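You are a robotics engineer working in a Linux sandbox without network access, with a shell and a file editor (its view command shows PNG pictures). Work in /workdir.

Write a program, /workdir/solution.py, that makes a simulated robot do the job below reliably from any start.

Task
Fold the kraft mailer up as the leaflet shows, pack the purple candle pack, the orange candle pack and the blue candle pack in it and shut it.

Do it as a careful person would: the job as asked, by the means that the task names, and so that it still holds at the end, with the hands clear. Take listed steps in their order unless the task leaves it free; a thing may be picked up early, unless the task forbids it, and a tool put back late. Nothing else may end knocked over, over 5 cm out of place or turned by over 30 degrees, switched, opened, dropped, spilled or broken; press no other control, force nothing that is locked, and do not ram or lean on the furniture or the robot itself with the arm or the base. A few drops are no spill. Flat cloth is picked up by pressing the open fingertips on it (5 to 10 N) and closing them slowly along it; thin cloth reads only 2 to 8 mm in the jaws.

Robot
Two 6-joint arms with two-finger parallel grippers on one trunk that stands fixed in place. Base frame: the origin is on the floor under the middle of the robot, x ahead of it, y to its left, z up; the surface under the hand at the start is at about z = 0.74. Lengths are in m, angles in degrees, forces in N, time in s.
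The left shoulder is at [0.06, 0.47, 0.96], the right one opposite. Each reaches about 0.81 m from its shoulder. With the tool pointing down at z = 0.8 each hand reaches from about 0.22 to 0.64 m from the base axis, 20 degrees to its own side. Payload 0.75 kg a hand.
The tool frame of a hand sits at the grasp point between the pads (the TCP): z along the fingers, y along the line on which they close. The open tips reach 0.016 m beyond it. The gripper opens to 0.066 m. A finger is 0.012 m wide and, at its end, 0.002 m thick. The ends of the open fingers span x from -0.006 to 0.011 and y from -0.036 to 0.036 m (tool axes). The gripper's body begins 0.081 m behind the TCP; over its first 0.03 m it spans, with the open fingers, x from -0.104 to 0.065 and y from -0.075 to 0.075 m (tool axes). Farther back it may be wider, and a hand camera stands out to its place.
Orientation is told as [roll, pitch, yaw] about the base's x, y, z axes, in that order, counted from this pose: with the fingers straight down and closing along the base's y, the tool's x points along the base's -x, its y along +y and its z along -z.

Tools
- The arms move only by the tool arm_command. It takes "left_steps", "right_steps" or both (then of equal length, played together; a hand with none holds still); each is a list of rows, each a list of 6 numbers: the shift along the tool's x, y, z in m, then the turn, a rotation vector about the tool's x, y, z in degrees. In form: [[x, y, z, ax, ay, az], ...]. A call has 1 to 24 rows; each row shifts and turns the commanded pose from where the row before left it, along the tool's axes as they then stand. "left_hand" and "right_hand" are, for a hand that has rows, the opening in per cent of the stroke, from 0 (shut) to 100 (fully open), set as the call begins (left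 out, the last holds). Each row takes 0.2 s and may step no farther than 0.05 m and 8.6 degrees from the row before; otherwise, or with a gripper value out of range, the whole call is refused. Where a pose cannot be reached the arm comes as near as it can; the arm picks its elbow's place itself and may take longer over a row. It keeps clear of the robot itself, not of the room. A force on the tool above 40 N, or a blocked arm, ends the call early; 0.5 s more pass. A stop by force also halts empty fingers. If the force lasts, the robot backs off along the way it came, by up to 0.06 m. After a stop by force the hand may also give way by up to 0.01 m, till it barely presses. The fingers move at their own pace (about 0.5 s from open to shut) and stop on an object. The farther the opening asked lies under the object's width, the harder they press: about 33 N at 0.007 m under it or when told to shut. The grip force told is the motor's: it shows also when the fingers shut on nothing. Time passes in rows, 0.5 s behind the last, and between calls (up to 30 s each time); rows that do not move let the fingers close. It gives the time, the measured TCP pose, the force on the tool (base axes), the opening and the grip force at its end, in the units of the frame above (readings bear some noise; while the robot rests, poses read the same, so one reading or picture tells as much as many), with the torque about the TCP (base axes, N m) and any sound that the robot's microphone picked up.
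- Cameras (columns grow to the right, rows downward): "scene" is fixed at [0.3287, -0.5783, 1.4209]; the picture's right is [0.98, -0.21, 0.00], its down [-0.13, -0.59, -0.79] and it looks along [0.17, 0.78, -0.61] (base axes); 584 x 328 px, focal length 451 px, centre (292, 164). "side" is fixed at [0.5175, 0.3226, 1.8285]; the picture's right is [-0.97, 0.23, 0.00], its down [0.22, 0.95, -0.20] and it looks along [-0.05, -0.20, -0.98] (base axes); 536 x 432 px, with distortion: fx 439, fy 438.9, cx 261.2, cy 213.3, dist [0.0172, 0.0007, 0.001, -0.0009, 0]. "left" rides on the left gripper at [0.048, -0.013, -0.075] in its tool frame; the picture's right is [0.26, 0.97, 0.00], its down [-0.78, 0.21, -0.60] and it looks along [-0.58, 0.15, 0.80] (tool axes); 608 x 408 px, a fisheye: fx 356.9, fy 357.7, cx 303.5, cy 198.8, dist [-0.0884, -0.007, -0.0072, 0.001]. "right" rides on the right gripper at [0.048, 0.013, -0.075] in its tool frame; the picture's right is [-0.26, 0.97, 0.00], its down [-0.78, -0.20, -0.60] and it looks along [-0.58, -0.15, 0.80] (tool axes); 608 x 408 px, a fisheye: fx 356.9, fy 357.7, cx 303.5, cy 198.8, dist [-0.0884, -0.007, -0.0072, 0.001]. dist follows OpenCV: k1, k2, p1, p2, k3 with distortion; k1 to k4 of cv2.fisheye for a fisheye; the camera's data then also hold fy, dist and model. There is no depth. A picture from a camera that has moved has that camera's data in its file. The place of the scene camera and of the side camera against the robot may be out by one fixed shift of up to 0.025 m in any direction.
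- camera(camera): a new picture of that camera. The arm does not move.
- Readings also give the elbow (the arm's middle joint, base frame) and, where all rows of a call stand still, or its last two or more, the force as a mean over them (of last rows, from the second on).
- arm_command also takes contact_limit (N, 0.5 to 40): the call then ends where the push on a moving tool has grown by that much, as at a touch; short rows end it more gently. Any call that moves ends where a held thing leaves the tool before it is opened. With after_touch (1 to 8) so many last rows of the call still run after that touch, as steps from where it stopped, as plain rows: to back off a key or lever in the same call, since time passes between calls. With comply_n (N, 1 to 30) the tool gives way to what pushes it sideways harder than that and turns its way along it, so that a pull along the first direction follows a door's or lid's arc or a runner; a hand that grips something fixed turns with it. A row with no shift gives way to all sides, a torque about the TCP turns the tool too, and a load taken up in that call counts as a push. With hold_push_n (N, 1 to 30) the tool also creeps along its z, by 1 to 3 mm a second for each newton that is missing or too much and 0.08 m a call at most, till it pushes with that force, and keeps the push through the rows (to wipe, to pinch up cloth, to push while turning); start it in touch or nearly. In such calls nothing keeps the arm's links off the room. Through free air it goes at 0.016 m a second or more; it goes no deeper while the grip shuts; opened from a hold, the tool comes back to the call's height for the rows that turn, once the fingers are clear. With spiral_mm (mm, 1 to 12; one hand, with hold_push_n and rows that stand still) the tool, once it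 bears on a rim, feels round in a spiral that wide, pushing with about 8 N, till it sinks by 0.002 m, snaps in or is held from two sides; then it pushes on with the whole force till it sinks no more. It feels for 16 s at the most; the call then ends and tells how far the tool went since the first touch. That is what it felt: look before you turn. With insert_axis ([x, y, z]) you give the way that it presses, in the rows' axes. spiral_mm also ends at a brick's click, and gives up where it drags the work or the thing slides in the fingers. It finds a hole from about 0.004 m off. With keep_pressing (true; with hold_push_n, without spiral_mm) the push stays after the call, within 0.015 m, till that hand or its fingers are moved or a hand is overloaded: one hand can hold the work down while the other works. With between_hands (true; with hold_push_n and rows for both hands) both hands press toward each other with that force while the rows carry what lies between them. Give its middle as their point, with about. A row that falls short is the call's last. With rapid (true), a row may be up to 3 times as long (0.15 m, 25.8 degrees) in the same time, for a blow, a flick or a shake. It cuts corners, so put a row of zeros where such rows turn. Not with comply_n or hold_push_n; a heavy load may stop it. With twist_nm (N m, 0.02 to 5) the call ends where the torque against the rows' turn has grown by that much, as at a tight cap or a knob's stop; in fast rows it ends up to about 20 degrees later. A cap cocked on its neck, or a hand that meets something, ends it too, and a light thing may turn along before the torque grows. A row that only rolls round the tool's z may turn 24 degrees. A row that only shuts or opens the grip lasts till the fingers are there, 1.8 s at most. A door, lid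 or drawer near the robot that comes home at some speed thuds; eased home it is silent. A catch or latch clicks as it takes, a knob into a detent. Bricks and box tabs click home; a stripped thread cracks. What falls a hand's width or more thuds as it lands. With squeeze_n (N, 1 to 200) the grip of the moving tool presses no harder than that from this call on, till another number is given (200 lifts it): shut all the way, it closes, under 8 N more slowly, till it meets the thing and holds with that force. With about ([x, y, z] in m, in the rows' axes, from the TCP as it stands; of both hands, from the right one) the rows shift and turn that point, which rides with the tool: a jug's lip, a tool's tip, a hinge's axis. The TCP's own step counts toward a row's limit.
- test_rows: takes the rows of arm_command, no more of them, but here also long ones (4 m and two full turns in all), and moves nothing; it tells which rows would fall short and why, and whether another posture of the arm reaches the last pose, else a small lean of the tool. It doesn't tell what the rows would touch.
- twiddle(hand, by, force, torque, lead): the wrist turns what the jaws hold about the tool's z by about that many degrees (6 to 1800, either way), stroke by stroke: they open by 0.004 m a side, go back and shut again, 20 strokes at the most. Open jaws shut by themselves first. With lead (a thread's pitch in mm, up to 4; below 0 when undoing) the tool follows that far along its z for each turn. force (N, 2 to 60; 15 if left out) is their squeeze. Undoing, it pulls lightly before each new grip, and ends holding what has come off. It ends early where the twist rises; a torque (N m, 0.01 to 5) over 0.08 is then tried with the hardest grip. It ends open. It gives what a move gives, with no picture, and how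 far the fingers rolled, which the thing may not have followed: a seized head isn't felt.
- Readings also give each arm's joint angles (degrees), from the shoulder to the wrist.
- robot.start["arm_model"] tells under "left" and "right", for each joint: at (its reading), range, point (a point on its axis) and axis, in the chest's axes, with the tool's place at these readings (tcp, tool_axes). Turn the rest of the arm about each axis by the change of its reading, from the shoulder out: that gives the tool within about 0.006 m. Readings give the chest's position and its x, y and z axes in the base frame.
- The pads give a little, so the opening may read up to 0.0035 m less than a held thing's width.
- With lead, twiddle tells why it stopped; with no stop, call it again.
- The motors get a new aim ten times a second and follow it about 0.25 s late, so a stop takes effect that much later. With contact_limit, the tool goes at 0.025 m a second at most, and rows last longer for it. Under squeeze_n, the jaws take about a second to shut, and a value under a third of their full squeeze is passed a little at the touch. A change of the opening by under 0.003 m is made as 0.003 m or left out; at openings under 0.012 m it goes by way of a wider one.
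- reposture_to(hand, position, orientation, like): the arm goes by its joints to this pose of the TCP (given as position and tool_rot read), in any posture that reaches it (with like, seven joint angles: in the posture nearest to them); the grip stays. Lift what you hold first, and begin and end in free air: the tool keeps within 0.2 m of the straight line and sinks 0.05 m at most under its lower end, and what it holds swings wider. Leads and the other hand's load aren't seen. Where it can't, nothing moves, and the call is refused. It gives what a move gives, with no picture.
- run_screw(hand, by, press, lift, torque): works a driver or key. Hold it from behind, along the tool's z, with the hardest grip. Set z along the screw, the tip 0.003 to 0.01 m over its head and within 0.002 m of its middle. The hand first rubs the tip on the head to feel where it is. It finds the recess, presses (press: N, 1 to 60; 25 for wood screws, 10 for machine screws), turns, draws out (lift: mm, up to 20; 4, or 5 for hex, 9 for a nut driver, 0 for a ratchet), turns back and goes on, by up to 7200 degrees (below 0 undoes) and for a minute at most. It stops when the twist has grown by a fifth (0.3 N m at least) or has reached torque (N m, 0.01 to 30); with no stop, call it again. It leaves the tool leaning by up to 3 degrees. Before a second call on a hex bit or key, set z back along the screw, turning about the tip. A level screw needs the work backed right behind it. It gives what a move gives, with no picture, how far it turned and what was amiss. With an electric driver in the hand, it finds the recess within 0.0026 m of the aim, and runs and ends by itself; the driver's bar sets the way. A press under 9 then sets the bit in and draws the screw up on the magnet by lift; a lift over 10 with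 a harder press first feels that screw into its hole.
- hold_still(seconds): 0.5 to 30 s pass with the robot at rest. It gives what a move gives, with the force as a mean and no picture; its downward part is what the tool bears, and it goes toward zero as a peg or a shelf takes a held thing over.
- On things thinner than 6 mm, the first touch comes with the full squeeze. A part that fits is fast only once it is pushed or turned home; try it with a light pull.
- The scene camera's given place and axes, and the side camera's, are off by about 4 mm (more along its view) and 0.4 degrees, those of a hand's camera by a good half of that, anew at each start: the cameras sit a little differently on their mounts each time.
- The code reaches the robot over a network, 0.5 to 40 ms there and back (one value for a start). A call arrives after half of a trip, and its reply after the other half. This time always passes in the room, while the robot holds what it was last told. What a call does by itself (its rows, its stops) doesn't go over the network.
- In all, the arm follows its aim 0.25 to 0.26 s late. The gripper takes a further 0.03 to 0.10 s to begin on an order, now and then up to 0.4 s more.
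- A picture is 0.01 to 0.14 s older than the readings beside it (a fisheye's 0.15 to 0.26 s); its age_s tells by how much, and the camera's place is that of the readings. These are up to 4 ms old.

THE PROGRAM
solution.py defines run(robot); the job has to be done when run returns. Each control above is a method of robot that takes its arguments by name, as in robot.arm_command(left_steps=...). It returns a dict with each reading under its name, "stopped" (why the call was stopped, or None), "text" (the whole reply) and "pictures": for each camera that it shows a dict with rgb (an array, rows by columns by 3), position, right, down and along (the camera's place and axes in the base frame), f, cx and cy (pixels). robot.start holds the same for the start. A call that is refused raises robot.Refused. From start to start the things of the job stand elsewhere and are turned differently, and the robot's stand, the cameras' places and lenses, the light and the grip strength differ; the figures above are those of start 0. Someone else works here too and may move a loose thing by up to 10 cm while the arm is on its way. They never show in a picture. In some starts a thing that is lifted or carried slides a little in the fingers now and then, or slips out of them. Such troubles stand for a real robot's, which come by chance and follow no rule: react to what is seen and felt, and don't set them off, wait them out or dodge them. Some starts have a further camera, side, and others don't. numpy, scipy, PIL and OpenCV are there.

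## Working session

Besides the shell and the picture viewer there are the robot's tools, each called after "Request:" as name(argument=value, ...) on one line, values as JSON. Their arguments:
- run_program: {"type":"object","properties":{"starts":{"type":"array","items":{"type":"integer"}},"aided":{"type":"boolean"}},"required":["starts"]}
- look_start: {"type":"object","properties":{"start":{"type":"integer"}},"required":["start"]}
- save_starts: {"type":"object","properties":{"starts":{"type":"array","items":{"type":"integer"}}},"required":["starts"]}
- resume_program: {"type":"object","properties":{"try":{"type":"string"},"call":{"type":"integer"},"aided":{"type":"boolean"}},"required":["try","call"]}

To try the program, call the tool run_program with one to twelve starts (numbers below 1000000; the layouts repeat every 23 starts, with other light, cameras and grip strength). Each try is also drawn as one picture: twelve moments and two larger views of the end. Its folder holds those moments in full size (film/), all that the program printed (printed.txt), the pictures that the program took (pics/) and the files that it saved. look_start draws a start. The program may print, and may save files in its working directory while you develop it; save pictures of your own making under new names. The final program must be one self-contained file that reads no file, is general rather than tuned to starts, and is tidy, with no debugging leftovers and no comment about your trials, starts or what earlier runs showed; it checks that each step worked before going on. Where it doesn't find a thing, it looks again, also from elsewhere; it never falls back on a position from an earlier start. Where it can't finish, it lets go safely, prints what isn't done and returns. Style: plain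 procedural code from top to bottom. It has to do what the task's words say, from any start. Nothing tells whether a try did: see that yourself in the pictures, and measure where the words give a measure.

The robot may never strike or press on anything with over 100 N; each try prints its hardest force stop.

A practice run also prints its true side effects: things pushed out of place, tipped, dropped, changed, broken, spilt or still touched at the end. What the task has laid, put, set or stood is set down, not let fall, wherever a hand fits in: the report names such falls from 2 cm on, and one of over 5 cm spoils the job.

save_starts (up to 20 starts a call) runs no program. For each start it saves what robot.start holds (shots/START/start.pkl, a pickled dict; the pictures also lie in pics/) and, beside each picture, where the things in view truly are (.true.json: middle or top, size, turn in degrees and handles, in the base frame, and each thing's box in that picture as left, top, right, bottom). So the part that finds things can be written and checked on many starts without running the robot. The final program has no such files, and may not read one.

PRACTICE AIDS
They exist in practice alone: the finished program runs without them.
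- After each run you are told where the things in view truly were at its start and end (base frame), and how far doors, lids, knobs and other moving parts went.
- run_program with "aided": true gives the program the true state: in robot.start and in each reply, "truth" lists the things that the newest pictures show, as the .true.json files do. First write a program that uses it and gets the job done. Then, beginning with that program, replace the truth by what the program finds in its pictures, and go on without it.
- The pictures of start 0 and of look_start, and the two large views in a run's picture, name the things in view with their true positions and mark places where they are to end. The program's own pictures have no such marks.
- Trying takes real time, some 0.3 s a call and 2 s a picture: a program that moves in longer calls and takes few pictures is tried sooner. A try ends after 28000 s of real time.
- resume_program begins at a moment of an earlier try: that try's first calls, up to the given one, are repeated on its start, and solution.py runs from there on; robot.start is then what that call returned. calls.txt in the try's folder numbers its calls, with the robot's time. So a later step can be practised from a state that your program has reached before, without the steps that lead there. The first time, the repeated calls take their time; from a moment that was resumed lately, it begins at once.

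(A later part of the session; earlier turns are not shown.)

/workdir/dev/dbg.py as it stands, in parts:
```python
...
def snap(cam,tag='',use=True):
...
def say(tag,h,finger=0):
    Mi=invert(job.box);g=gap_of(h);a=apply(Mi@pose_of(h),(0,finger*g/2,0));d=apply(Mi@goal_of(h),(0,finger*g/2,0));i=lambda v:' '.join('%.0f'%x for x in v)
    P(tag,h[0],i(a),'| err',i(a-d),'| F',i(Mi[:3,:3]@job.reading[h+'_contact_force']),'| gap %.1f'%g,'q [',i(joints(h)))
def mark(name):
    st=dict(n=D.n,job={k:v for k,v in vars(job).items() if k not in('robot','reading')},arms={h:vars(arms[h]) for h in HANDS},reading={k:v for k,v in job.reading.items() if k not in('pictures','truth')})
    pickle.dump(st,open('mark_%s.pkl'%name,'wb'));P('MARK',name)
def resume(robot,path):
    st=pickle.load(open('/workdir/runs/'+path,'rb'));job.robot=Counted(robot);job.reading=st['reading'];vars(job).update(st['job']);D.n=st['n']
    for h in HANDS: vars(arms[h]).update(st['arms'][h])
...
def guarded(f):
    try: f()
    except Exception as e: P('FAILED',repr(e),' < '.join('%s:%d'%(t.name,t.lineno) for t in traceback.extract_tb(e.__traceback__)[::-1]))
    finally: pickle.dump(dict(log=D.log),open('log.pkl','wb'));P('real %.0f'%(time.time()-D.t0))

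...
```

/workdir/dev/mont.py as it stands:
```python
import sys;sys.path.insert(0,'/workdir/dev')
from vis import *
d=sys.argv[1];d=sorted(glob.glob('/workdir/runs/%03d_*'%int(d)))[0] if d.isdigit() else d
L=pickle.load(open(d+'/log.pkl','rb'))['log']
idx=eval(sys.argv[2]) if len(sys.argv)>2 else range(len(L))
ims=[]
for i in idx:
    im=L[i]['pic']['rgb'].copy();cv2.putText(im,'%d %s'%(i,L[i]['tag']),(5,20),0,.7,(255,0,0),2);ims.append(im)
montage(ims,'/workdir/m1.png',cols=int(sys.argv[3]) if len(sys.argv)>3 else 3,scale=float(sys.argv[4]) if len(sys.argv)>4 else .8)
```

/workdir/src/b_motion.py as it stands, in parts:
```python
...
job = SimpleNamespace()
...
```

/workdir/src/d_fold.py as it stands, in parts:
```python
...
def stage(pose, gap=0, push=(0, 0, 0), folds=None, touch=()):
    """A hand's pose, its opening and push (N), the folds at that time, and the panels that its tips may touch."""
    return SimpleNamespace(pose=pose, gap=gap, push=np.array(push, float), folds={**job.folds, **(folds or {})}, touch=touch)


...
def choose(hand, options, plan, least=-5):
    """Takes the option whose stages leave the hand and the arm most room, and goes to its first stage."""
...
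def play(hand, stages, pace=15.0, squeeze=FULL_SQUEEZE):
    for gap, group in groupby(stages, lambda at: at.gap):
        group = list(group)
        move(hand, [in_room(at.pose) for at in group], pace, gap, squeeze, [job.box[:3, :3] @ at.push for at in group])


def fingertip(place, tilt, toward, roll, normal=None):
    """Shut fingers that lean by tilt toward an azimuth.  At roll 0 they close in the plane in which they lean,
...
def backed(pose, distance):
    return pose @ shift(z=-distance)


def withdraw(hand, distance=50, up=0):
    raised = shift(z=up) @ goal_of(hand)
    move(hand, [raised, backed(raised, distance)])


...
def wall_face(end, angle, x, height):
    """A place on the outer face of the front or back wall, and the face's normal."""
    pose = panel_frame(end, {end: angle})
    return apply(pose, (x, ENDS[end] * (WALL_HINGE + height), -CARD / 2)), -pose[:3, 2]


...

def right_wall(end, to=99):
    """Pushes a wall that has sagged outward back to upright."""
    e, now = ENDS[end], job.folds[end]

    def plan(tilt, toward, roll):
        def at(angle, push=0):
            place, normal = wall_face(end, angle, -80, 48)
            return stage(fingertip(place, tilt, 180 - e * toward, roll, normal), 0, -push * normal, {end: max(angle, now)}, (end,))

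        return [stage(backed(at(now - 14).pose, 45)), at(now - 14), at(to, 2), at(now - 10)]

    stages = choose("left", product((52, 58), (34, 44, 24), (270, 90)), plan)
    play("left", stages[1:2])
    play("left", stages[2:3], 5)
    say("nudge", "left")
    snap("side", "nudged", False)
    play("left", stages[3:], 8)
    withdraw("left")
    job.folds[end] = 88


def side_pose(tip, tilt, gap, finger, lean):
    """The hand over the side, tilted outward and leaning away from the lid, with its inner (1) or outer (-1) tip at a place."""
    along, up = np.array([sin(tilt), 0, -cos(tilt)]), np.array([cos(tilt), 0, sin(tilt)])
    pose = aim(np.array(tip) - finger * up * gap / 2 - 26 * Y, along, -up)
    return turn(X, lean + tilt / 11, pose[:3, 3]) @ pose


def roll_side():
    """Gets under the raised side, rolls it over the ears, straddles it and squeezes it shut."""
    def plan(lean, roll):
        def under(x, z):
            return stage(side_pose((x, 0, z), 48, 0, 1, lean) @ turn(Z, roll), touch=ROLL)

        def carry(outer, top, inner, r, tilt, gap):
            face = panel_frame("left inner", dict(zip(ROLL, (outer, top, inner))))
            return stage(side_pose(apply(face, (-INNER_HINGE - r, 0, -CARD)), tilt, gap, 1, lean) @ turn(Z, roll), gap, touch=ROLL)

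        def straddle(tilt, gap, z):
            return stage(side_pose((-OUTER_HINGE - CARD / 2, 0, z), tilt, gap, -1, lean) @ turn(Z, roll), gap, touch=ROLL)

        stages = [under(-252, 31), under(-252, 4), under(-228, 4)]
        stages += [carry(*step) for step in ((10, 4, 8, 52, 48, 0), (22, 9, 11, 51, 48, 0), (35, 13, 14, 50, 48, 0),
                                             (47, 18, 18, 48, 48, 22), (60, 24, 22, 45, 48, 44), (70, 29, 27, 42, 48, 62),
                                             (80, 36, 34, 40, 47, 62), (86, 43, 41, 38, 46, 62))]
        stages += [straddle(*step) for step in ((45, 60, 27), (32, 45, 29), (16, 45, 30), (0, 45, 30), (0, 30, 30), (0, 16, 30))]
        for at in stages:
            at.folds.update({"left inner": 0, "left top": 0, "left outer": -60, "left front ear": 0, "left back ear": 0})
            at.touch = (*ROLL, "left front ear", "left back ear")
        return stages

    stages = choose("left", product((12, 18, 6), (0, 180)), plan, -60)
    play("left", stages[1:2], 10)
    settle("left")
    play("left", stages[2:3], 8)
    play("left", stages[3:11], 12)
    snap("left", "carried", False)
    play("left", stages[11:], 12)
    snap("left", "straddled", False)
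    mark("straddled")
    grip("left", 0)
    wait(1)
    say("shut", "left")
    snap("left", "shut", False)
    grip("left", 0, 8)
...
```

```bash
cd /workdir; cat dev/dbg.py dev/e17.py dev/e21.py dev/mk.sh dev/d.sh dev/o.sh; ls dev src
```

```text
# development aids, appended to the sources
import pickle,time,sys,traceback
np.set_printoptions(precision=1,suppress=True,linewidth=200)
OFF={3:{'left':[-0.5,-0.1,0.1,0.2,-1.4,0.3],'right':[0.6,0.3,-0.2,-2.2,0.9,-1.1]},22:{'left':[-1.3,.8,-.5,4.5,.6,.7],'right':[1.4,.1,-.3,-2.2,-1.7,.3]},12:{'left':[-.2,-.2,.2,-1.3,-2.3,-2],'right':[-1.1,-.1,-.1,3.2,-.1,2.1]}}
D=SimpleNamespace(n=0,log=[],out=None,t0=time.time())
def P(*a):
    if D.out is None: D.out=open('out.txt','w')
    print('#%d t%.0f'%(D.n,job.reading['clock']),*a,file=D.out,flush=True)
class Counted:
    def __init__(s,r): s.r=r;s.start=r.start;s.Refused=r.Refused
    def __getattr__(s,k):
        def f(**kw):
            r=getattr(s.r,k)(**kw);D.n+=1
            if k!='camera':
                e=[l for l in r['text'].split('\n') if l and not l.startswith(('left','right','chest','clock','truth','stops so'))]
                if e or r['stopped']: P('  !!',k,r['stopped'],e)
            return r
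        return f
def short(k): return {'left':'L','right':'R'}.get(k.split()[0],'')+''.join(w[:2] for w in k.split() if w not in SIDES)
def tname(n):
    n=n[13:].replace('outer wall','outer').replace('inner wall','inner').replace('wall top','top').replace(' wall','').replace('lid wing','wing').replace('tuck flap','tuck')
    return n
def snap(cam,tag='',use=True):
    r=job.robot.camera(camera=cam);tr=r.get('truth') or []
    D.log.append(dict(tag=tag,cam=cam,pic=r['pictures'][cam],truth=tr,q={h:joints(h) for h in HANDS},gap={h:gap_of(h) for h in HANDS},off={h:arms[h].offset.copy() for h in HANDS},box=job.box,folds=dict(job.folds)))
    m=[t for t in tr if t['name']=='kraft mailer'];f={tname(t['name']):t['now'] for t in tr if 'now' in t and t['name'].startswith('kraft')}
    if m:
        Ri=spin(Z,-m[0]['yaw']);ax={tname(t['name']):Ri@t['axis'] for t in tr if 'axis' in t and t['name'].startswith('kraft')};lid=None
        for n,a in ax.items():
            s=SIDES.get(n.split()[0],0)
            if 'back ear' in n: f.setdefault('back',np.degrees(np.arctan2(-s*a[2],-s*a[1])))
            if 'front ear' in n: f.setdefault('front',np.degrees(np.arctan2(s*a[2],-s*a[1])))
            if 'wing' in n: lid=np.degrees(np.arctan2(-s*a[2],-s*a[1]))
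        if lid is not None and 'back' in f: f.setdefault('lid',wrap(lid-f['back']))
    P('[%d]'%(len(D.log)-1),tag,cam,m and '(%.0f %.0f %.0f%s)'%(1000*m[0]['centre'][0],1000*m[0]['centre'][1],m[0]['yaw'],' TILT%d'%m[0]['tilt'] if m[0]['tilt']>1 else ''),' '.join('%s=%.0f'%(short(k),f[k]) for k in PANELS if abs(f.get(k,0))>2.5))
    if use:
        mir=job.box is not None and np.linalg.det(job.box)<0
        if m: job.box=on_table(1000*m[0]['centre'][0],1000*m[0]['centre'][1],m[0]['yaw'])@np.diag([-1 if mir else 1,1,1,1])
        job.folds.update({(k.replace('left','@').replace('right','left').replace('@','right') if mir else k):v for k,v in f.items()})
    return r
def say(tag,h,finger=0):
    Mi=invert(job.box);g=gap_of(h);a=apply(Mi@pose_of(h),(0,finger*g/2,0));d=apply(Mi@goal_of(h),(0,finger*g/2,0));i=lambda v:' '.join('%.0f'%x for x in v)
    P(tag,h[0],i(a),'| err',i(a-d),'| F',i(Mi[:3,:3]@job.reading[h+'_contact_force']),'| gap %.1f'%g,'q [',i(joints(h)))
def mark(name):
    st=dict(n=D.n,job={k:v for k,v in vars(job).items() if k not in('robot','reading')},arms={h:vars(arms[h]) for h in HANDS},reading={k:v for k,v in job.reading.items() if k not in('pictures','truth')})
    pickle.dump(st,open('mark_%s.pkl'%name,'wb'));P('MARK',name)
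def resume(robot,path):
    st=pickle.load(open('/workdir/runs/'+path,'rb'));job.robot=Counted(robot);job.reading=st['reading'];vars(job).update(st['job']);D.n=st['n']
    for h in HANDS: vars(arms[h]).update(st['arms'][h])
def fresh(robot,s):
    begin(Counted(robot))
    for h in HANDS: arms[h].offset=np.array(OFF[s][h],float);restart(h)
    tr=robot.start['truth'];m=[t for t in tr if t['name']=='kraft mailer'][0];job.box=on_table(1000*m['centre'][0],1000*m['centre'][1],m['yaw'])
    r=[t for t in tr if t['name']=='order rack']
    if r: job.obstacles=[apply(on_table(1000*r[0]['centre'][0],1000*r[0]['centre'][1],r[0]['yaw']),[(x,y,z) for x in range(-60,61,15) for y in range(-100,101,20) for z in(10,35,60,85)])]
def guarded(f):
    try: f()
    except Exception as e: P('FAILED',repr(e),' < '.join('%s:%d'%(t.name,t.lineno) for t in traceback.extract_tb(e.__traceback__)[::-1]))
    finally: pickle.dump(dict(log=D.log),open('log.pkl','wb'));P('real %.0f'%(time.time()-D.t0))

def parkboth():
    for h,y in(('left',400),('right',-300)): reposture(h,postures(h,aim((340,y,960),-Z,Y))[0])
OFF_XY={0: [0.428, 0.267], 1: [0.422, 0.154], 2: [0.355, 0.121], 3: [0.362, 0.038], 4: [0.423, 0.273], 5: [0.409, 0.261], 6: [0.365, 0.181], 7: [0.334, 0.185], 8: [0.355, 0.211], 9: [0.378, 0.242], 10: [0.437, 0.205], 11: [0.357, 0.204], 12: [0.398, 0.108], 13: [0.425, 0.197], 14: [0.46, 0.298], 15: [0.384, 0.218], 16: [0.347, 0.079], 17: [0.441, 0.218], 18: [0.335, 0.27], 19: [0.431, 0.234], 20: [0.415, 0.248], 21: [0.338, 0.256], 22: [0.385, 0.007]}

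def note_option(o,a,b): P('  option',o,'card %.0f arm %.0f'%(a,b))
def start_of(robot):
    m=[t for t in robot.start['truth'] if t['name']=='kraft mailer'][0]['centre']
    s=min(OFF_XY,key=lambda k:np.hypot(OFF_XY[k][0]-m[0],OFF_XY[k][1]-m[1]))
    OFF.setdefault(s,{h:[0]*6 for h in HANDS});fresh(robot,s);P('start',s)
def rejoin(robot,s):
    r=robot.hold_still(seconds=.5);job.robot,job.reading=Counted(robot),r
    job.box, job.folds, job.obstacles, job.pinned = None, dict.fromkeys(PANELS, 0.0), [], False
    for h,arm in arms.items():
        arm.offset,arm.push,arm.load=np.array(OFF[s][h],float),np.zeros(3),None;restart(h);reposture(h,arm.goal)
    snap('side')
def angle_of(cam,name):
    tr=job.robot.camera(camera=cam).get('truth') or []
    return {tname(t['name']):t['now'] for t in tr if 'now' in t and t['name'].startswith('kraft')}.get(name,np.nan)

def run(robot):
    start_of(robot);guarded(go)
def see(tag=''): snap('scene',tag);snap('side',tag)
DRY=lambda:getattr(D,'dry',0)
def go():
    parkboth()
    for _ in range(12):
        askew=yaw_of(job.box)+110;by=np.array([415,240,TABLE])-job.box[:3,3]
        if by[0]>-35 and abs(by[1])<45 and best_posture('left',way_to_pinch(EAR,22)+front_swing())[0]>2.5: break
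        if abs(askew)>9: by[1]=np.sign(by[1])*max(abs(by[1]),min(90,6*abs(askew)))
        by=by*min(1.8,190/np.linalg.norm(by));drag_blank(by,askew)
        if DRY(): job.box=frame(.55*by)@job.box@turn(Z,-np.clip(askew,-12,12))
        snap('side','placed')
    for push in (11,14):
        pin(125,-78);raise_edge(-EAR_HINGE,-149,-78,push);unpin();job.folds[EAR]=24;see('ear')
        if job.folds[EAR]>15: break
    swing_front_wall();see('front');mark('front')
    for push in (11,14):
        pin(125,184);raise_edge(-WING_HINGE,-149,184,push,62);unpin();job.folds[WING]=24;see('wing')
        if job.folds[WING]>15: break
    swing_back_wall(BACK_PLACE);see('swung');mark('swung')
    crease_wall('back',-70,product((58,52),(35,),(135,145),(0,180,90)));see('back');mark('back')
    pin(140,0,30);crease_wall('front',50,product((24,),(24,),(-110,-125,-90),(270,)));see('front');mark('walls')
    pin(85,0)
    for end in ('back','front'): fold_ear(end);see('ear');right_wall(end);see('righted')
    mark('ears')
    raise_edge(-172,-INNER_EDGE,0,11,54);snap('left','raised');mark('raised')
    roll_side();snap('left','rolled');see();mark('rolled')

def run(robot):
    resume(robot,'060_start12/mark_walls.pkl');guarded(go)
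def see(tag=''): snap('scene',tag);snap('side',tag)
def go():
    pin(85,0)
    for end in ('back','front'): fold_ear(end);see('ear');right_wall(end);see('righted')
    mark('ears')
    raise_edge(-172,-INNER_EDGE,0,11,54);snap('left','raised');mark('raised')
    roll_side();snap('left','rolled');see();mark('rolled')
#!/bin/bash
# mk.sh experiment.py : sources + aids + experiment -> solution.py
cd /workdir; cat src/[a-y]_*.py dev/dbg.py $1 > solution.py; python3 -c "import solution"
#!/bin/bash
python3 /workdir/dev/dry.py ${1:-3} | grep -v '^#[0-9]* t[0-9]* \[' | cut -c1-200 | sed -E 's/\| err.*q \[/q/; s/^#[0-9]+ //; s/np.float64//g; s/ +/ /g' | awk '/option/{o=$0;next}{if(o)print o;o="";print}'
#!/bin/bash
for f in /workdir/runs/$(printf %03d $((10#$1)))_start${2:-*}/out.txt; do grep -v option $f | sed -E "s/ q \[.*//; s/ +/ /g; s/ \| gap 0.0//" | cut -c1-150; done
dev:
__pycache__
c1.py
c2.py
c3.py
c4.py
cam.py
chk.py
d.sh
dbg.py
dry.py
e1.py
e10.py
e11.py
e12.py
e13.py
e14.py
e15.py
e16.py
e17.py
e18.py
e19.py
e2.py
e20.py
e21.py
e3.py
e4.py
e5.py
e6.py
e7.py
e8.py
e9.py
ev.py
f1.py
lib.py
mk.sh
mont.py
o.sh
ops1.py
ops2.py
ops3.py
ops4.py
ops5.py
opt.py
ov.py
s1.py
s2.py
s3.py
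s4.py
s5.py
s6.py
s7.py
s8.py
s9.py
t1.py
t2.py
t3.py
t4.py
t5.py
t6.py
t7.py
t8.py
t9.py
tab.py
vis.py

src:
a_geom.py
b_motion.py
d_fold.py
```

```bash
cd /workdir; python3 - <<'E'
import re
s=open('src/d_fold.py').read()
old=s[s.index('def right_wall'):s.index('def side_pose')]
new='''def right_wall(end, to=99):
    """Pushes a wall that has sagged outward back to upright."""
    now = job.folds[end]

    def plan(x, tilt, toward, roll):
        def at(angle, push=0):
            place, normal = wall_face(end, angle, x, 48)
            return stage(fingertip(place, tilt, toward, roll, normal), 0, -push * normal, {end: max(angle, now)}, (end,))

        return [stage(backed(at(now - 14).pose, 45)), at(now - 14), at(to, 2), at(now - 10)]

    options = {"back": product((-80,), (52, 58), (146, 136, 156), (270, 90)),
               "front": product((-30,), (24, 14, 34), (-125, -110, -140), (270,))}
    stages = choose("left", options[end], plan)
    play("left", stages[1:2])
    play("left", stages[2:3], 5)
    say("nudge", "left")
    snap("side", "nudged", False)
    play("left", stages[3:], 8)
    withdraw("left")
    job.folds[end] = 88


'''
open('src/d_fold.py','w').write(s.replace(old,new))
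E
dev/mk.sh dev/e21.py; dev/d.sh 12 | tail -40; dev/o.sh 61 | grep -v " scene "
```

```text
t262 option (51, -100) card 7 arm 7
t270 pin r 85 0 6 q 57 63 60 63 19 -77
t270 option (52, 190, 270) card 1 arm 20
t284 ear l -76 25 17 q 3 35 123 101 -53 -27
t294 option (-80, 58, 136, 90) card 4 arm 7
t305 nudge l -80 51 50 q -2 54 74 -38 98 -35
t308 option (52, 180, 262) card 5 arm 18
t321 ear l -75 -27 19 q 3 33 128 109 -56 -31
t331 option (-30, 24, -110, 270) card 8 arm 10
t343 nudge l -30 -53 50 q -40 8 141 44 10 -60
t345 MARK ears
t359 in l -222 -0 2 q 8 25 123 -23 37 29
t362 arc l -196 -0 45 q -20 21 120 30 51 -39
t363 arc l -196 -0 45 q -20 21 120 30 51 -39
t368 MARK raised
t368 option (6, 180) card 2 arm -inf
t390 MARK straddled
t392 shut l -97 -26 30 q -28 13 138 31 15 -55
t398 dragged l -97 -26 20 q -28 15 138 36 13 -60
t401 MARK rolled
t401 real 9

#167 t269 pin r 85 1 7 | err -0 1 1 | F 5 -2 28
#172 t284 ear l -76 25 20 | err -0 0 4 | F -3 -5 3
#174 t291 [0] held left (385 239 -92) fr=87 ba=84 Lfrea=-3 Lbaea=122 Lwi=10 Rfrea=-10 Rbaea=-25
#178 t294 [2] ear side (385 239 -92) fr=87 ba=84 Lfrea=-3 Lbaea=71 Lwi=10 Rfrea=-10 Rbaea=-25
#184 t307 nudge l -80 50 51 | err 0 -0 2 | F -0 13 0
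#185 t307 [3] nudged side (379 240 -89) fr=87 ba=93 Lbaea=71 Lwi=10 Rfrea=-10 Rbaea=-25
#189 t309 [5] righted side (379 240 -89) fr=87 ba=92 Lbaea=71 Lwi=10 Rfrea=-10 Rbaea=-25
#194 t325 ear l -75 -30 20 | err 0 -3 1 | F -2 5 -5
#196 t332 [6] held left (379 240 -89) fr=79 ba=92 Lfrea=138 Lbaea=71 Rfrea=-10 Rbaea=-25
#200 t336 [8] ear side (379 240 -89) fr=79 ba=92 Lfrea=81 Lbaea=71 Lwi=10 Rfrea=-10 Rbaea=-25
#200 t336 FAILED Trouble('the left hand finds no room to work') choose:631 < right_wall:883 < go:1030 < guarded:1002
#200 t336 real 156
```

```bash
cd /workdir; sed -i 's/def right_wall(end, to=99)/def right_wall(end, to=96)/; s/at(to, 2), at(now - 10)/at(to, 1), at(now - 10)/' src/d_fold.py; dev/mk.sh dev/e21.py
```

```text
(no output)
```

Request:
resume_program(try="060_start12", call=162, aided=true)

```text
start 12: the program ran to its end; ended at 406 s after 94 calls; force stops 0; side effects: mailer is still touched; picture: runs/062_start12/film.png
truly, at the start (base frame, m): kraft mailer middle [0.398, 0.108, 0.741], turned -59.0 degrees; candle pack middle [0.369, -0.212, 0.787], turned -88.0 degrees; kraft mailer inside top [0.401, 0.11, 0.743], turned -59.0 degrees; candle pack middle [0.433, -0.21, 0.787], turned -88.0 degrees; candle pack middle [0.497, -0.209, 0.787], turned -88.0 degrees; order rack middle [0.433, -0.21, 0.756], turned -88.0 degrees; kraft mailer right front ear middle [0.387, -0.042, 0.741], turned to -0.0 degrees (shut 90.0, open 0.0); kraft mailer front wall middle [0.323, 0.064, 0.741], turned to 0.0 degrees (shut 90.0, open 0.0); kraft mailer left front ear middle [0.261, 0.171, 0.741], turned to -0.0 degrees (shut 90.0, open 0.0); kraft mailer left outer wall middle [0.328, 0.225, 0.741], turned to -0.0 degrees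 (shut 90.0, open 0.0); kraft mailer right inner wall middle [0.503, -0.07, 0.741], turned to 0.0 degrees (shut 90.0, open 0.0); kraft mailer right wall top middle [0.485, -0.04, 0.741], turned to 0.0 degrees (shut 90.0, open 0.0); kraft mailer left wall top middle [0.31, 0.256, 0.741], turned to -0.0 degrees (shut 90.0, open 0.0); kraft mailer right outer wall middle [0.467, -0.009, 0.741], turned to -0.0 degrees (shut 90.0, open 0.0); kraft mailer back wall middle [0.472, 0.152, 0.741], turned to -0.0 degrees (shut 90.0, open 0.0); kraft mailer left back ear middle [0.408, 0.258, 0.741], turned to 0.0 degrees (shut 90.0, open 0.0)
truly, at the end (base frame, m): kraft mailer middle [0.381, 0.239, 0.741], turned -90.0 degrees; candle pack middle [0.369, -0.212, 0.787], turned -88.0 degrees; kraft mailer inside top [0.385, 0.239, 0.743], turned -90.0 degrees; candle pack middle [0.433, -0.21, 0.787], turned -88.0 degrees; candle pack middle [0.497, -0.209, 0.787], turned -88.0 degrees; kraft mailer right outer wall middle [0.381, 0.103, 0.742], turned to 0.0 degrees (shut 90.0, open 0.0); kraft mailer right front ear middle [0.318, 0.116, 0.771], turned to -10.1 degrees (shut 90.0, open 0.0); kraft mailer right back ear middle [0.446, 0.118, 0.772], turned to -25.0 degrees (shut 90.0, open 0.0); kraft mailer left front ear middle [0.345, 0.343, 0.776], turned to 81.3 degrees (shut 90.0, open 0.0); kraft mailer right wall top middle [0.381, 0.067, 0.742], turned to 1.1 degrees (shut 90.0, open 0.0); kraft mailer back wall middle [0.436, 0.239, 0.774], turned to 88.5 degrees (shut 90.0, open 0.0); kraft mailer front wall middle [0.322, 0.239, 0.773], turned to 80.2 degrees (shut 90.0, open 0.0); kraft mailer left lid wing middle [0.433, 0.355, 0.859], turned to 10.1 degrees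 (shut 90.0, open 0.0); kraft mailer right inner wall middle [0.381, 0.032, 0.742], turned to 0.2 degrees (shut 90.0, open 0.0); kraft mailer right lid wing middle [0.438, 0.123, 0.859], turned to 0.2 degrees (shut 90.0, open 0.0); kraft mailer left back ear middle [0.413, 0.347, 0.773], turned to 71.2 degrees (shut 90.0, open 0.0)
truly, parts that move: kraft mailer right front ear turns from 90 (shut) to 0 (open) degrees: -0 at the start, -10.1 to -0 on the way, -10.1 at the end; kraft mailer front wall turns from 90 (shut) to 0 (open) degrees: 0 at the start, 0 to 87.3 on the way, 80.2 at the end; kraft mailer left front ear turns from 90 (shut) to 0 (open) degrees: -0 at the start, -2.8 to 138.1 on the way, 81.3 at the end; kraft mailer left outer wall turns from 90 (shut) to 0 (open) degrees: -0 at the start, -0 to 0.3 on the way, 0.2 at the end; kraft mailer right inner wall turns from 90 (shut) to 0 (open) degrees: 0 at the start, 0 to 0.2 on the way, 0.2 at the end; kraft mailer right wall top turns from 90 (shut) to 0 (open) degrees: 0 at the start, 0 to 1.4 on the way, 1.1 at the end; kraft mailer left wall top turns from 90 (shut) to 0 (open) degrees: -0 at the start, -0.7 to 10.7 on the way, -0.7 at the end; kraft mailer right outer wall turns from 90 (shut) to 0 (open) degrees: -0 at the start, -0 to -0 on the way, 0 at the end
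```

```bash
cd /workdir; dev/o.sh 62 | grep -v " scene "; python3 dev/mont.py 62 "[5,6,10,12,13,14,15,16,17]" 3 0.7
```

```text
#167 t269 pin r 84 2 7 | err -1 2 1 | F 6 -2 25
#172 t284 ear l -76 26 20 | err -1 1 3 | F -2 -5 4
#174 t291 [0] held left (385 239 -92) fr=87 ba=84 Lfrea=-3 Lbaea=122 Lwi=10 Rfrea=-10 Rbaea=-25
#178 t294 [2] ear side (385 239 -92) fr=87 ba=84 Lfrea=-3 Lbaea=71 Lwi=10 Rfrea=-10 Rbaea=-25
#184 t306 nudge l -80 55 52 | err 0 2 2 | F 0 14 -0
#185 t306 [3] nudged side (381 240 -90) fr=87 ba=93 Lbaea=71 Lwi=10 Rfrea=-10 Rbaea=-25
#189 t308 [5] righted side (381 240 -90) fr=87 ba=92 Lbaea=71 Lwi=10 Rfrea=-10 Rbaea=-25
#194 t324 ear l -75 -29 20 | err 1 -2 2 | F -2 6 -5
#196 t331 [6] held left (381 240 -90) fr=79 ba=92 Lfrea=138 Lbaea=71 Rfrea=-10 Rbaea=-25
#200 t335 [8] ear side (381 240 -90) fr=79 ba=92 Lfrea=81 Lbaea=71 Lwi=10 Rfrea=-10 Rbaea=-25
#206 t344 nudge l -31 -56 51 | err -1 -1 1 | F -4 -6 1
#207 t344 [9] nudged side (381 240 -90) fr=87 ba=92 Lfrea=81 Lbaea=71 Rfrea=-10 Rbaea=-25
#211 t347 [11] righted side (381 240 -90) fr=87 ba=92 Lfrea=81 Lwi=10 Rfrea=-10 Rbaea=-25
#211 t347 MARK ears
#222 t362 in l -218 -3 3 | err 4 -3 1 | F -9 1 -4 | gap 29.6
#223 t365 arc l -198 -2 41 | err -4 -2 -1 | F -10 -5 10 | gap 30.0
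#224 t366 arc l -195 -2 44 | err -4 -2 -0 | F -8 -2 3 | gap 30.0
#227 t372 [12] raised left (381 239 -90) fr=87 ba=92 Lin=24 Rfrea=-10 Rbaea=-25
#227 t372 MARK raised
#238 t388 [13] carried left (381 239 -90) fr=87 ba=88 Lfrea=81 Lbaea=71 Lwi=10 Rfrea=-10 Rbaea=-25
#243 t396 [14] straddled left (381 239 -90) fr=83 ba=88 Lfrea=81 Lbaea=71 Rfrea=-10 Rbaea=-25
#243 t396 MARK straddled
#245 t399 shut l -96 -27 31 | err 1 -1 1 | F 4 1 -1 | gap 2.1
#246 t399 [15] shut left (381 239 -90) fr=82 ba=88 Lfrea=89 Lbaea=71 Rfrea=-10 Rbaea=-25
#249 t402 dragged l -96 -25 26 | err -0 2 5 | F 1 2 18 | gap 2.7
#250 t402 [16] dragged left (381 239 -90) fr=82 ba=88 Lfrea=90 Lbaea=71 Lin=23 Rfrea=-10 Rbaea=-25
#254 t406 [17] rolled left (381 239 -90) fr=80 ba=88 Lfrea=81 Lbaea=71 Lwi=10 Rfrea=-10 Rbaea=-25
#256 t406 [19] side (381 239 -90) fr=80 ba=88 Lfrea=81 Lbaea=71 Lwi=10 Rfrea=-10 Rbaea=-25
#256 t406 MARK rolled
#256 t406 real 200
```

View /workdir/m1.png

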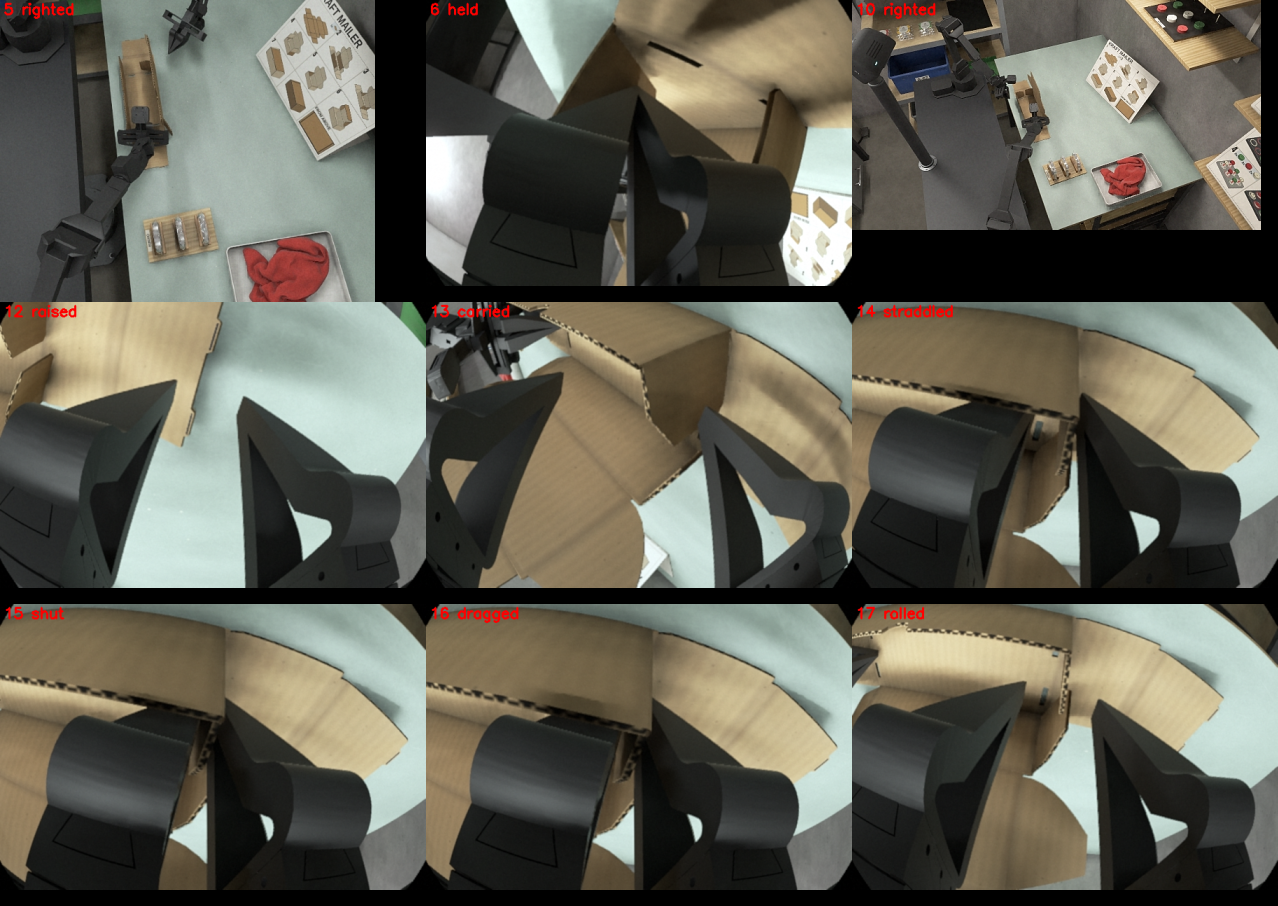

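```bash
cd /workdir; ls -d runs/0[3-6]*; grep -l "carry" dev/*.py; grep -l "raised\|carried" runs/*/out.txt; grep option runs/062_start12/out.txt | tail -4; cat dev/ops5.py | head -80
```

```text
runs/030_start3
runs/031_start3
runs/032_start3
runs/033_start3
runs/034_start3
runs/035_start3
runs/036_start3
runs/037_start3
runs/038_start3
runs/039_start3
runs/040_start3
runs/041_start12
runs/041_start22
runs/041_start3
runs/041_start5
runs/041_start7
runs/042_start3
runs/043_start3
runs/044_start3
runs/045_start3
runs/046_start3
runs/047_start3
runs/048_start3
runs/049_start3
runs/050_start3
runs/051_start3
runs/052_start3
runs/053_start12
runs/053_start3
runs/054_start12
runs/054_start3
runs/055_start12
runs/056_start12
runs/057_start12
runs/057_start22
runs/057_start3
runs/058_start12
runs/059_start12
runs/059_start22
runs/060_start12
runs/061_start12
runs/062_start12
dev/e15.py
dev/ops4.py
dev/ops5.py
runs/038_start3/out.txt
runs/039_start3/out.txt
runs/042_start3/out.txt
runs/043_start3/out.txt
runs/045_start3/out.txt
runs/046_start3/out.txt
runs/049_start3/out.txt
runs/059_start12/out.txt
runs/062_start12/out.txt
#227 t372   option (12, 0) card -10 arm 3
#227 t372   option (12, 180) card -2 arm -inf
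#227 t372   option (18, 0) card 0 arm 1
#227 t372   option (6, 180) card 2 arm -inf

def wait(seconds):
    while seconds > 0:
        job.reading = job.robot.hold_still(seconds=min(30, seconds));seconds -= 30

def press_wall(end, options, x, bend=142, extra=12, hold=10):
    e, now = ENDS[end], job.folds[end]
    def pushing(angle, option):
        place, normal = wall_face(end, angle, x, 56)
        if angle < 70 and end == 'front':
            place, normal = wall_face(end, angle, x, 65)[0] + (0, 5, -9), -Y
        return tip_pose(place, np.interp(angle, (now, bend), option[:2]), option[2], option[3], normal)
    def force(angle, strain):
        return job.box[:3, :3] @ (-wall_face(end, angle, x, 56)[1] * strain * 0.11 - e * Y * np.interp(angle, (50, 80), (4, 0)))
    angles = np.linspace(now, bend, int((bend - now) / 7) + 1)
    def stages(option):
        out = shift(0, e * 14, 0) @ pushing(now, option)
        return [(out @ shift(z=-40), 0, job.folds, ()), (out, 0, job.folds, (end,))] + [
            (pushing(a, option), 0, {**job.folds, end: a}, (end,)) for a in np.linspace(now, bend, 6)]
    option = choose('left', options, stages)
    pusher = lambda angle: job.box @ pushing(angle, option)
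    out = lambda angle: shift(*(14 * e * job.box[:3, 1])) @ pusher(angle)
    move('left', [out(now), pusher(now)], 10);say('at', 'left')
    shove('left', [pusher(a) for a in angles], [force(a, a - max(now, rest_of(a))) for a in angles]);say('down', 'left');snap('side', 'down', False)
    down = -wall_face(end, bend + 12, x, 56)[1]
    shove('left', [pusher(bend)] * 3, [force(bend, 55) + job.box[:3, :3] @ down * extra * k for k in (.3, .7, 1)]);say('extra', 'left');snap('side', 'extra', False)
    wait(hold);snap('side', 'held', False)
    back = np.linspace(bend, 84, 9)
    shove('left', [pusher(bend)] + [pusher(a) for a in back] + [out(80)], [force(bend, 55)] + [force(a, max(0, a - 86)) for a in back] + [0 * Z])
    withdraw('left', 60);snap('side', 'released')
    if getattr(D,'dry',0): job.folds[end]=86
FRONT_OPTIONS = [(t0, t1, az, roll) for t0, t1 in ((14, 20), (8, 14), (8, 24)) for az in (-90, -70) for roll in (270, 0, 180)]
BACK_OPTIONS = [(t0, t1, az, roll) for t0, t1 in ((45, 30), (52, 35), (38, 25)) for az in (120, 135, 150) for roll in (270, 90, 225, 315, 0, 180)]

def firm(hand, poses, pace, gap=None):
    for _ in range(4):
        try:
            return move(hand, poses, pace, gap)
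        except Trouble as t:
            if 'held thing' not in str(t): raise
            poses = np.reshape(poses, (-1, 4, 4))[-1]

def edge_up(flap, y, top=55):
    hinge = -(WING_HINGE if 'wing' in flap else EAR_HINGE)
    for push, tilt in ((9, 28), (9, 45)):
        raise_edge('left', (hinge, y, 0), -X, 149 + hinge, top, tilt, push, 20);snap('left', 'raised')
        if getattr(D,'dry',0): job.folds[flap]=26
        if job.folds.get(flap, 0) > 15: return
    raise Trouble(flap)

def swing_front(station):
    swing = [hold_pose(EAR, a, 55, station) for a in (0, 25, 52)]
    take_flap(EAR, swing)
    move('left', swing[0], 20);job.box = station
    move('left', [shift(z=1) @ p for p in swing[1:]], 15);wait(3);snap('left', 'swung', False);say('swung', 'left')
    move('left', hold_pose(EAR, 27, 32), 20);grip('left', 24);withdraw('left', 45);snap('side', 'free')
    if getattr(D,'dry',0): job.folds['front']=27

def nudge_front(to=93):
    def pushing(angle):
        place, normal = wall_face('front', angle, -22, 56)
        return job.box @ tip_pose(place, 14, -90, 270, normal)
    now = job.folds['front']
    poses = [shift(z=40) @ pushing(now - 14), pushing(now - 14), pushing(to), pushing(now - 10), shift(z=40) @ pushing(now - 14)]
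    roll = reach('left', poses, 0)
    move('left', [p @ roll for p in poses[1:3]], 8);say('nudge', 'left');snap('side', 'nudged', False)
    move('left', [p @ roll for p in poses[3:]], 10);snap('side', 'free')

def hold_back_wall(upright=91, x=82, r=32):
    def grasp(angle, option):
        return panel_frame('back', {'back': angle}) @ aim((x, WALL_HINGE + r, 0), (-sin(option[0]), -cos(option[0]), 0), option[1] * Z)
    now = job.folds['back']
    def stages(option):
        return [(grasp(now, option) @ shift(z=-d), 30, job.folds, ()) for d in (90, 45, 0)] + [
            (grasp(upright, option), 30, {**job.folds, 'back': upright}, ())]
    option = choose('right', [(tilt, up) for tilt in (55, 62, 68) for up in (1, -1)], stages)
    move('right', job.box @ grasp(now, option), 15);P('gap', grip('right', 0))
    angles = np.linspace(now, upright, 5)
    shove('right', in_room(grasp(a, option) for a in angles), [-k * Z for k in np.linspace(2, 10, 5)]);say('holding', 'right');snap('side', 'holding')
```

```bash
cd /workdir; sed -n 80,200p dev/ops5.py; for r in 38 39 45 46; do echo == $r; dev/o.sh $r | grep -v " scene " | grep -A14 "raised" | tail -22; done
```

```text
def crease_back(roll, force=18, bend=143, hold=10):
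    wing_pose = lambda a, lid: job.box @ panel_frame(WING, {'back': a, 'lid': lid}) @ HOLDS[WING] @ roll
    move('left', wing_pose(131, 0), 10);snap('side', '131');say('flat', 'left')
    def presser(angle):
        place, normal = wall_face('back', angle, 70, 56)
        return job.box @ tip_pose(place, 44, -10, 270, normal)
    poses = [shift(z=25) @ presser(131) @ shift(z=-40), shift(z=25) @ presser(131), presser(131), presser(bend)]
    reach('right', poses, 0, (False,))
    move('right', poses[1:3], 12)
    angles = np.linspace(131, bend, 6)
    down = job.box[:3, :3] @ -wall_face('back', 160, 0, 0)[1]
    def both(angles, forces):
        paths = {'left': [nearest_posture('left', wing_pose(a, (131 - a)), arms['left'].goal) for a in angles],
                 'right': [nearest_posture('right', presser(a), arms['right'].goal) for a in angles]}
        drive(paths, pushes={'right': [down * f for f in forces]})
    both(angles, np.linspace(2, force, 6));say('pressed', 'right');say('pressed', 'left');snap('side', 'pressed', False)
    wait(hold);snap('side', 'held', False)
    both(angles[::-1], np.linspace(force, 0, 6))
    withdraw('right', 110, 25)
    move('left', [wing_pose(a, 0) for a in (115, 100, 90)], 20);snap('side', 'back', False)
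    grip('left', 30);withdraw('left', 50);snap('side', 'released')

def nudge(end, to=94):
    e, now = ENDS[end], job.folds[end]
    def pushing(angle, option):
        place, normal = wall_face(end, angle, -88, 45)
        return tip_pose(place, *option, normal)
    def stages(option):
        start = pushing(now - 14, option)
        return [(start @ shift(z=-45), 0, job.folds, ()), (start, 0, job.folds, (end,)), (pushing(to, option), 0, {**job.folds, end: to}, (end,))]
    option = choose('left', [(tilt, 180 - e * az, roll) for tilt in (52, 58) for az in (24, 34, 44) for roll in (270, 90)], stages)
    move('left', job.box @ pushing(now - 14, option), 15)
    move('left', job.box @ pushing(to, option), 5);say('nudge', 'left');snap('side', 'nudged', False)
    move('left', job.box @ pushing(now - 10, option), 8);withdraw('left', 50);snap('side', 'free')

def carry_by_wing(station):
    grasp = lambda box: box @ panel_frame(WING, job.folds) @ aim((-130, 185, 0), (sin(50), -cos(50), 0), Z)
    poses = [grasp(job.box) @ shift(z=-50), grasp(job.box), shift(z=3) @ grasp(job.box), shift(z=3) @ grasp(station), grasp(station)]
    roll = reach('left', poses, 36)
    move('left', poses[1] @ roll, 15);P('gap', grip('left', 0))
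    move('left', [p @ roll for p in poses[2:]], 15);job.box = station
    grip('left', 36);withdraw('left', 50);snap('side', 'carried')

def pin(hand, x, y, tilt=0, toward=0, roll=0, force=25):
    def stages(option):
        spot = tip_pose((x, y, CARD), *option, Z)
        return [(pose, 0, job.folds, tuple(n for n in PANELS if abs(panel_frame(n, job.folds)[2, 2]) > .98)) for pose in (shift(z=12) @ spot @ shift(z=-40), shift(z=12) @ spot, shift(z=-1) @ spot)]
    option = choose(hand, [(t, a, 270) for t in (44, 51, 58) for a in (-15, -2, -28)], stages)
    move(hand, in_room(stage[0] for stage in stages(option)[1:]), 12)
    press(hand, force);say('pin', hand)
== 38
#167 t288 [8] raised left ([0.404, 0.24, 0.741], -101.0, 0) {'Rbaea': -4, 'Rfrea': -1, 'Rto': 1, 'Lin': 10, 'ba': 73, 'fr': 76, 'Lto': 6, 'Rwi': 1, 'l
#167 t288 MARK raised
#170 t295 camera toward [-0. -1. -0.3]
#173 t298 low l at [-251.7 -26.1 4.1] err [ 0.3 -0.1 0.1] F [-3.7 6. -6.5] gap 0.0
#174 t299 under l at [-232. -26.4 6.3] err [-4. -0.4 2.3] F [-8.4 4.4 -5. ] gap 0.0
#175 t299 [9] under left ([0.404, 0.24, 0.741], -101.0, 0) {'Lin': 10, 'Rbaea': -4, 'Rfrea': -1, 'Rto': 1, 'Lto': 6, 'ba': 73, 'fr': 76, 'Rwi': 1, 'li
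#176 t302 carry (35, 13, 14) l at [-189. -26.5 88.1] err [-1.6 -0.5 1.4] F [-5.3 6.4 -5.5] gap 0.0
#177 t302 [10] carry left ([0.404, 0.24, 0.741], -101.0, 0) {'Lin': 19, 'Rbaea': -4, 'Rfrea': -1, 'Lto': 14, 'Rto': 1, 'ba': 73, 'fr': 76, 'Lou': 31, 
#178 t303 carry (47, 18, 18) l at [-162.1 -27.7 103.3] err [-2.6 0.5 1. ] F [-5.7 6.1 -4.8] gap 21.8
#179 t303 [11] carry left ([0.404, 0.24, 0.741], -101.0, 0) {'Lin': 22, 'Rbaea': -4, 'Rfrea': -1, 'Lto': 17, 'Rto': 1, 'Lou': 43, 'Lfrea': 82, 'ba': 7
#180 t304 carry (60, 24, 22) l at [-129.4 -30.2 109. ] err [-2.4 0.3 0.9] F [-4.9 4.9 -4.3] gap 43.9
#181 t304 [12] carry left ([0.404, 0.24, 0.741], -101.0, 0) {'Lin': 20, 'Lto': 15, 'Rbaea': -4, 'Rfrea': -1, 'Rto': 1, 'Lfrea': 82, 'Lou': 62, 'ba': 7
#182 t306 carry (86, 43, 41) l at [-68.5 -30.8 84.4] err [-2. 1.4 4. ] F [-2.4 1.2 5.9] gap 62.0
#183 t306 [13] carry left ([0.404, 0.24, 0.741], -101.0, 0) {'Lto': 38, 'Lfrea': 95, 'Lin': 27, 'Lou': 91, 'Rbaea': -4, 'Rfrea': -1, 'Lbaea': 96, 'Rto
#183 t306 MARK carried
#184 t307 straddle (45, 27) l at [-105.8 -19. 31.2] err [-1.2 1.2 3.2] F [-2.9 0.4 6.3] gap 59.4
== 39
 move(hand, [raised, raised @ shift(z=-distance)], pace)
 ~~~~^^^^^^^^^^^^^^^^^^^^^^^^^^^^^^^^^^^^^^^^^^^^^^^^^^^
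 File "solution.py", line 413, in move
 drive({hand: path}, None if gap is None else {hand: gap}, squeeze)
 ~~~~~^^^^^^^^^^^^^^^^^^^^^^^^^^^^^^^^^^^^^^^^^^^^^^^^^^^^^^^^^^^^^
 File "solution.py", line 381, in drive
 ~~~~^^^^^^^^^^^^^^^^^^^^^^^^^^^^^^^^^^^^^^^^^^^^^^^^^^^^^^^^^^^^^^^^^^^^^^^^^^^^^^^
 File "solution.py", line 362, in call
 raise Trouble("the arm was stopped: " + job.reading["stopped"])
<run_path>.Trouble: the arm was stopped: stopped in row 4 (left hand): the held thing left the tool; the commanded pose is now the measured one

#200 t320 real 178
== 45
== 46
#124 t190 [5] down side ([0.408, 0.242, 0.741], -102.0, 0) {'Rbaea': -10, 'fr': 136, 'Rto': 1, 'Rfrea': -1, 'ba': 82, 'Rwi': 1, 'li': 1}
#125 t191 extra l at [23.3 -8.8 32.7] err [ 1.3 0.2 -2.2] F [ 0.1 -5.9 10.7] gap 0.0
#126 t191 [6] extra side ([0.408, 0.242, 0.741], -102.0, 0) {'Rbaea': -10, 'fr': 139, 'Rto': 1, 'Rfrea': -5, 'ba': 82, 'Rwi': 1, 'li': 1, 'Lfrea': -4}
#128 t203 [7] held side ([0.408, 0.242, 0.741], -102.0, 0) {'Rbaea': -10, 'fr': 140, 'Rto': 1, 'Rfrea': -8, 'ba': 82, 'Rwi': 1, 'li': 1, 'Lfrea': -9}
#131 t208 [8] released side ([0.408, 0.242, 0.742], -102.0, 0) {'Rbaea': -10, 'Rto': 1, 'Rfrea': -1, 'Rwi': 1, 'fr': 83, 'ba': 82, 'li': 1}
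--
#187 t302 [20] raised left ([0.406, 0.24, 0.741], -103.0, 0) {'Rbaea': -10, 'Rfrea': -1, 'Rto': 1, 'Lin': 8, 'ba': 88, 'fr': 84, 'Rwi': 1, 'Lto': 7}
#187 t302 MARK raised
#190 t309 camera toward [-0. -1. -0.3]
#194 t313 low l at [-252.1 -26.1 4.2] err [-0.1 -0.1 0.2] F [-4.3 6. -4.9] gap 0.0
#195 t314 under l at [-232.8 -25.8 7.3] err [-4.8 0.2 3.3] F [-8. 4.8 -5.4] gap 0.0
#196 t314 [21] under left ([0.406, 0.24, 0.741], -103.0, 0) {'Lin': 9, 'Rbaea': -10, 'Rfrea': -1, 'Rto': 1, 'Lto': 7, 'ba': 88, 'fr': 84, 'Rwi': 1}
#197 t316 carry (35, 13, 14) l at [-190.1 -25.7 87.9] err [-2.8 0.3 1.2] F [-5.5 4.7 -5.3] gap 0.0
#198 t316 [22] carry left ([0.406, 0.24, 0.741], -103.0, 0) {'Lin': 21, 'Rbaea': -10, 'Rfrea': -1, 'Rto': 1, 'Lto': 20, 'ba': 85, 'fr': 84, 'Lou': 26,
#199 t317 carry (47, 18, 18) l at [-163.5 -27.5 104.4] err [-4. 0.7 2.2] F [-5.9 6.5 -3.4] gap 21.8
#200 t317 [23] carry left ([0.406, 0.24, 0.741], -103.0, 0) {'Lin': 24, 'Rbaea': -10, 'Rfrea': -1, 'Lto': 23, 'Rto': 1, 'Lou': 38, 'ba': 82, 'fr': 84,
#201 t318 carry (60, 24, 22) l at [-130.2 -29.6 109.9] err [-3.2 0.9 1.7] F [-5.1 6.3 -4.7] gap 43.9
#202 t318 [24] carry left ([0.406, 0.24, 0.741], -103.0, 0) {'Lin': 23, 'Lto': 23, 'Rfrea': -1, 'Rbaea': -10, 'Rto': 1, 'Lfrea': 83, 'Lou': 56, 'ba': 
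#203 t320 carry (86, 43, 41) l at [-69.2 -30.6 83.3] err [-2.7 1.6 2.8] F [-4. 0.2 4.9] gap 62.0
#204 t320 [25] carry left ([0.406, 0.24, 0.742], -103.0, 0) {'Lto': 63, 'Lin': 24, 'Lfrea': 86, 'Lou': 76, 'Rfrea': -1, 'Rbaea': -10, 'Rto': 1, 'fr': 
#204 t320 MARK carried
#205 t321 straddle (45, 27) l at [-108.1 -17.9 31.1] err [-3.5 2.4 3.1] F [-3.5 0.2 5.4] gap 59.4
```

```bash
cd /workdir; python3 - <<'E'
s=open('src/d_fold.py').read()
s=s.replace("stages = [under(-252, 31), under(-252, 4), under(-228, 4)]","stages = [under(-252, 34), under(-252, 7), under(-221, 7)]")
s=s.replace("""    play("left", stages[2:3], 8)
    play("left", stages[3:11], 12)
""","""    say("low", "left")
    play("left", stages[2:3], 8)
    say("under", "left")
    snap("left", "under", False)
    for k in range(3, 11, 2):
        play("left", stages[k:k + 2], 12)
        say("carry", "left", 1)
        snap("left", "carry", False)
""")
open('src/d_fold.py','w').write(s)
E
cat > dev/e22.py <<'E'

def run(robot):
    resume(robot,'062_start12/mark_raised.pkl');guarded(go)
def see(tag=''): snap('scene',tag);snap('side',tag)
def go():
    roll_side();snap('left','rolled');see();mark('rolled')
E
dev/mk.sh dev/e22.py; grep -n "" runs/062_start12/calls.txt | sed -n '225,232p' | cut -c1-150
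```

```text
225:225 368.6 s hold_still
226:226 371.6 s arm_command
227:227 371.6 s camera
228:228 376.9 s arm_command
229:229 377.6 s reposture_to
230:230 378.7 s arm_command
231:231 379.6 s arm_command
232:232 380.6 s arm_command
```

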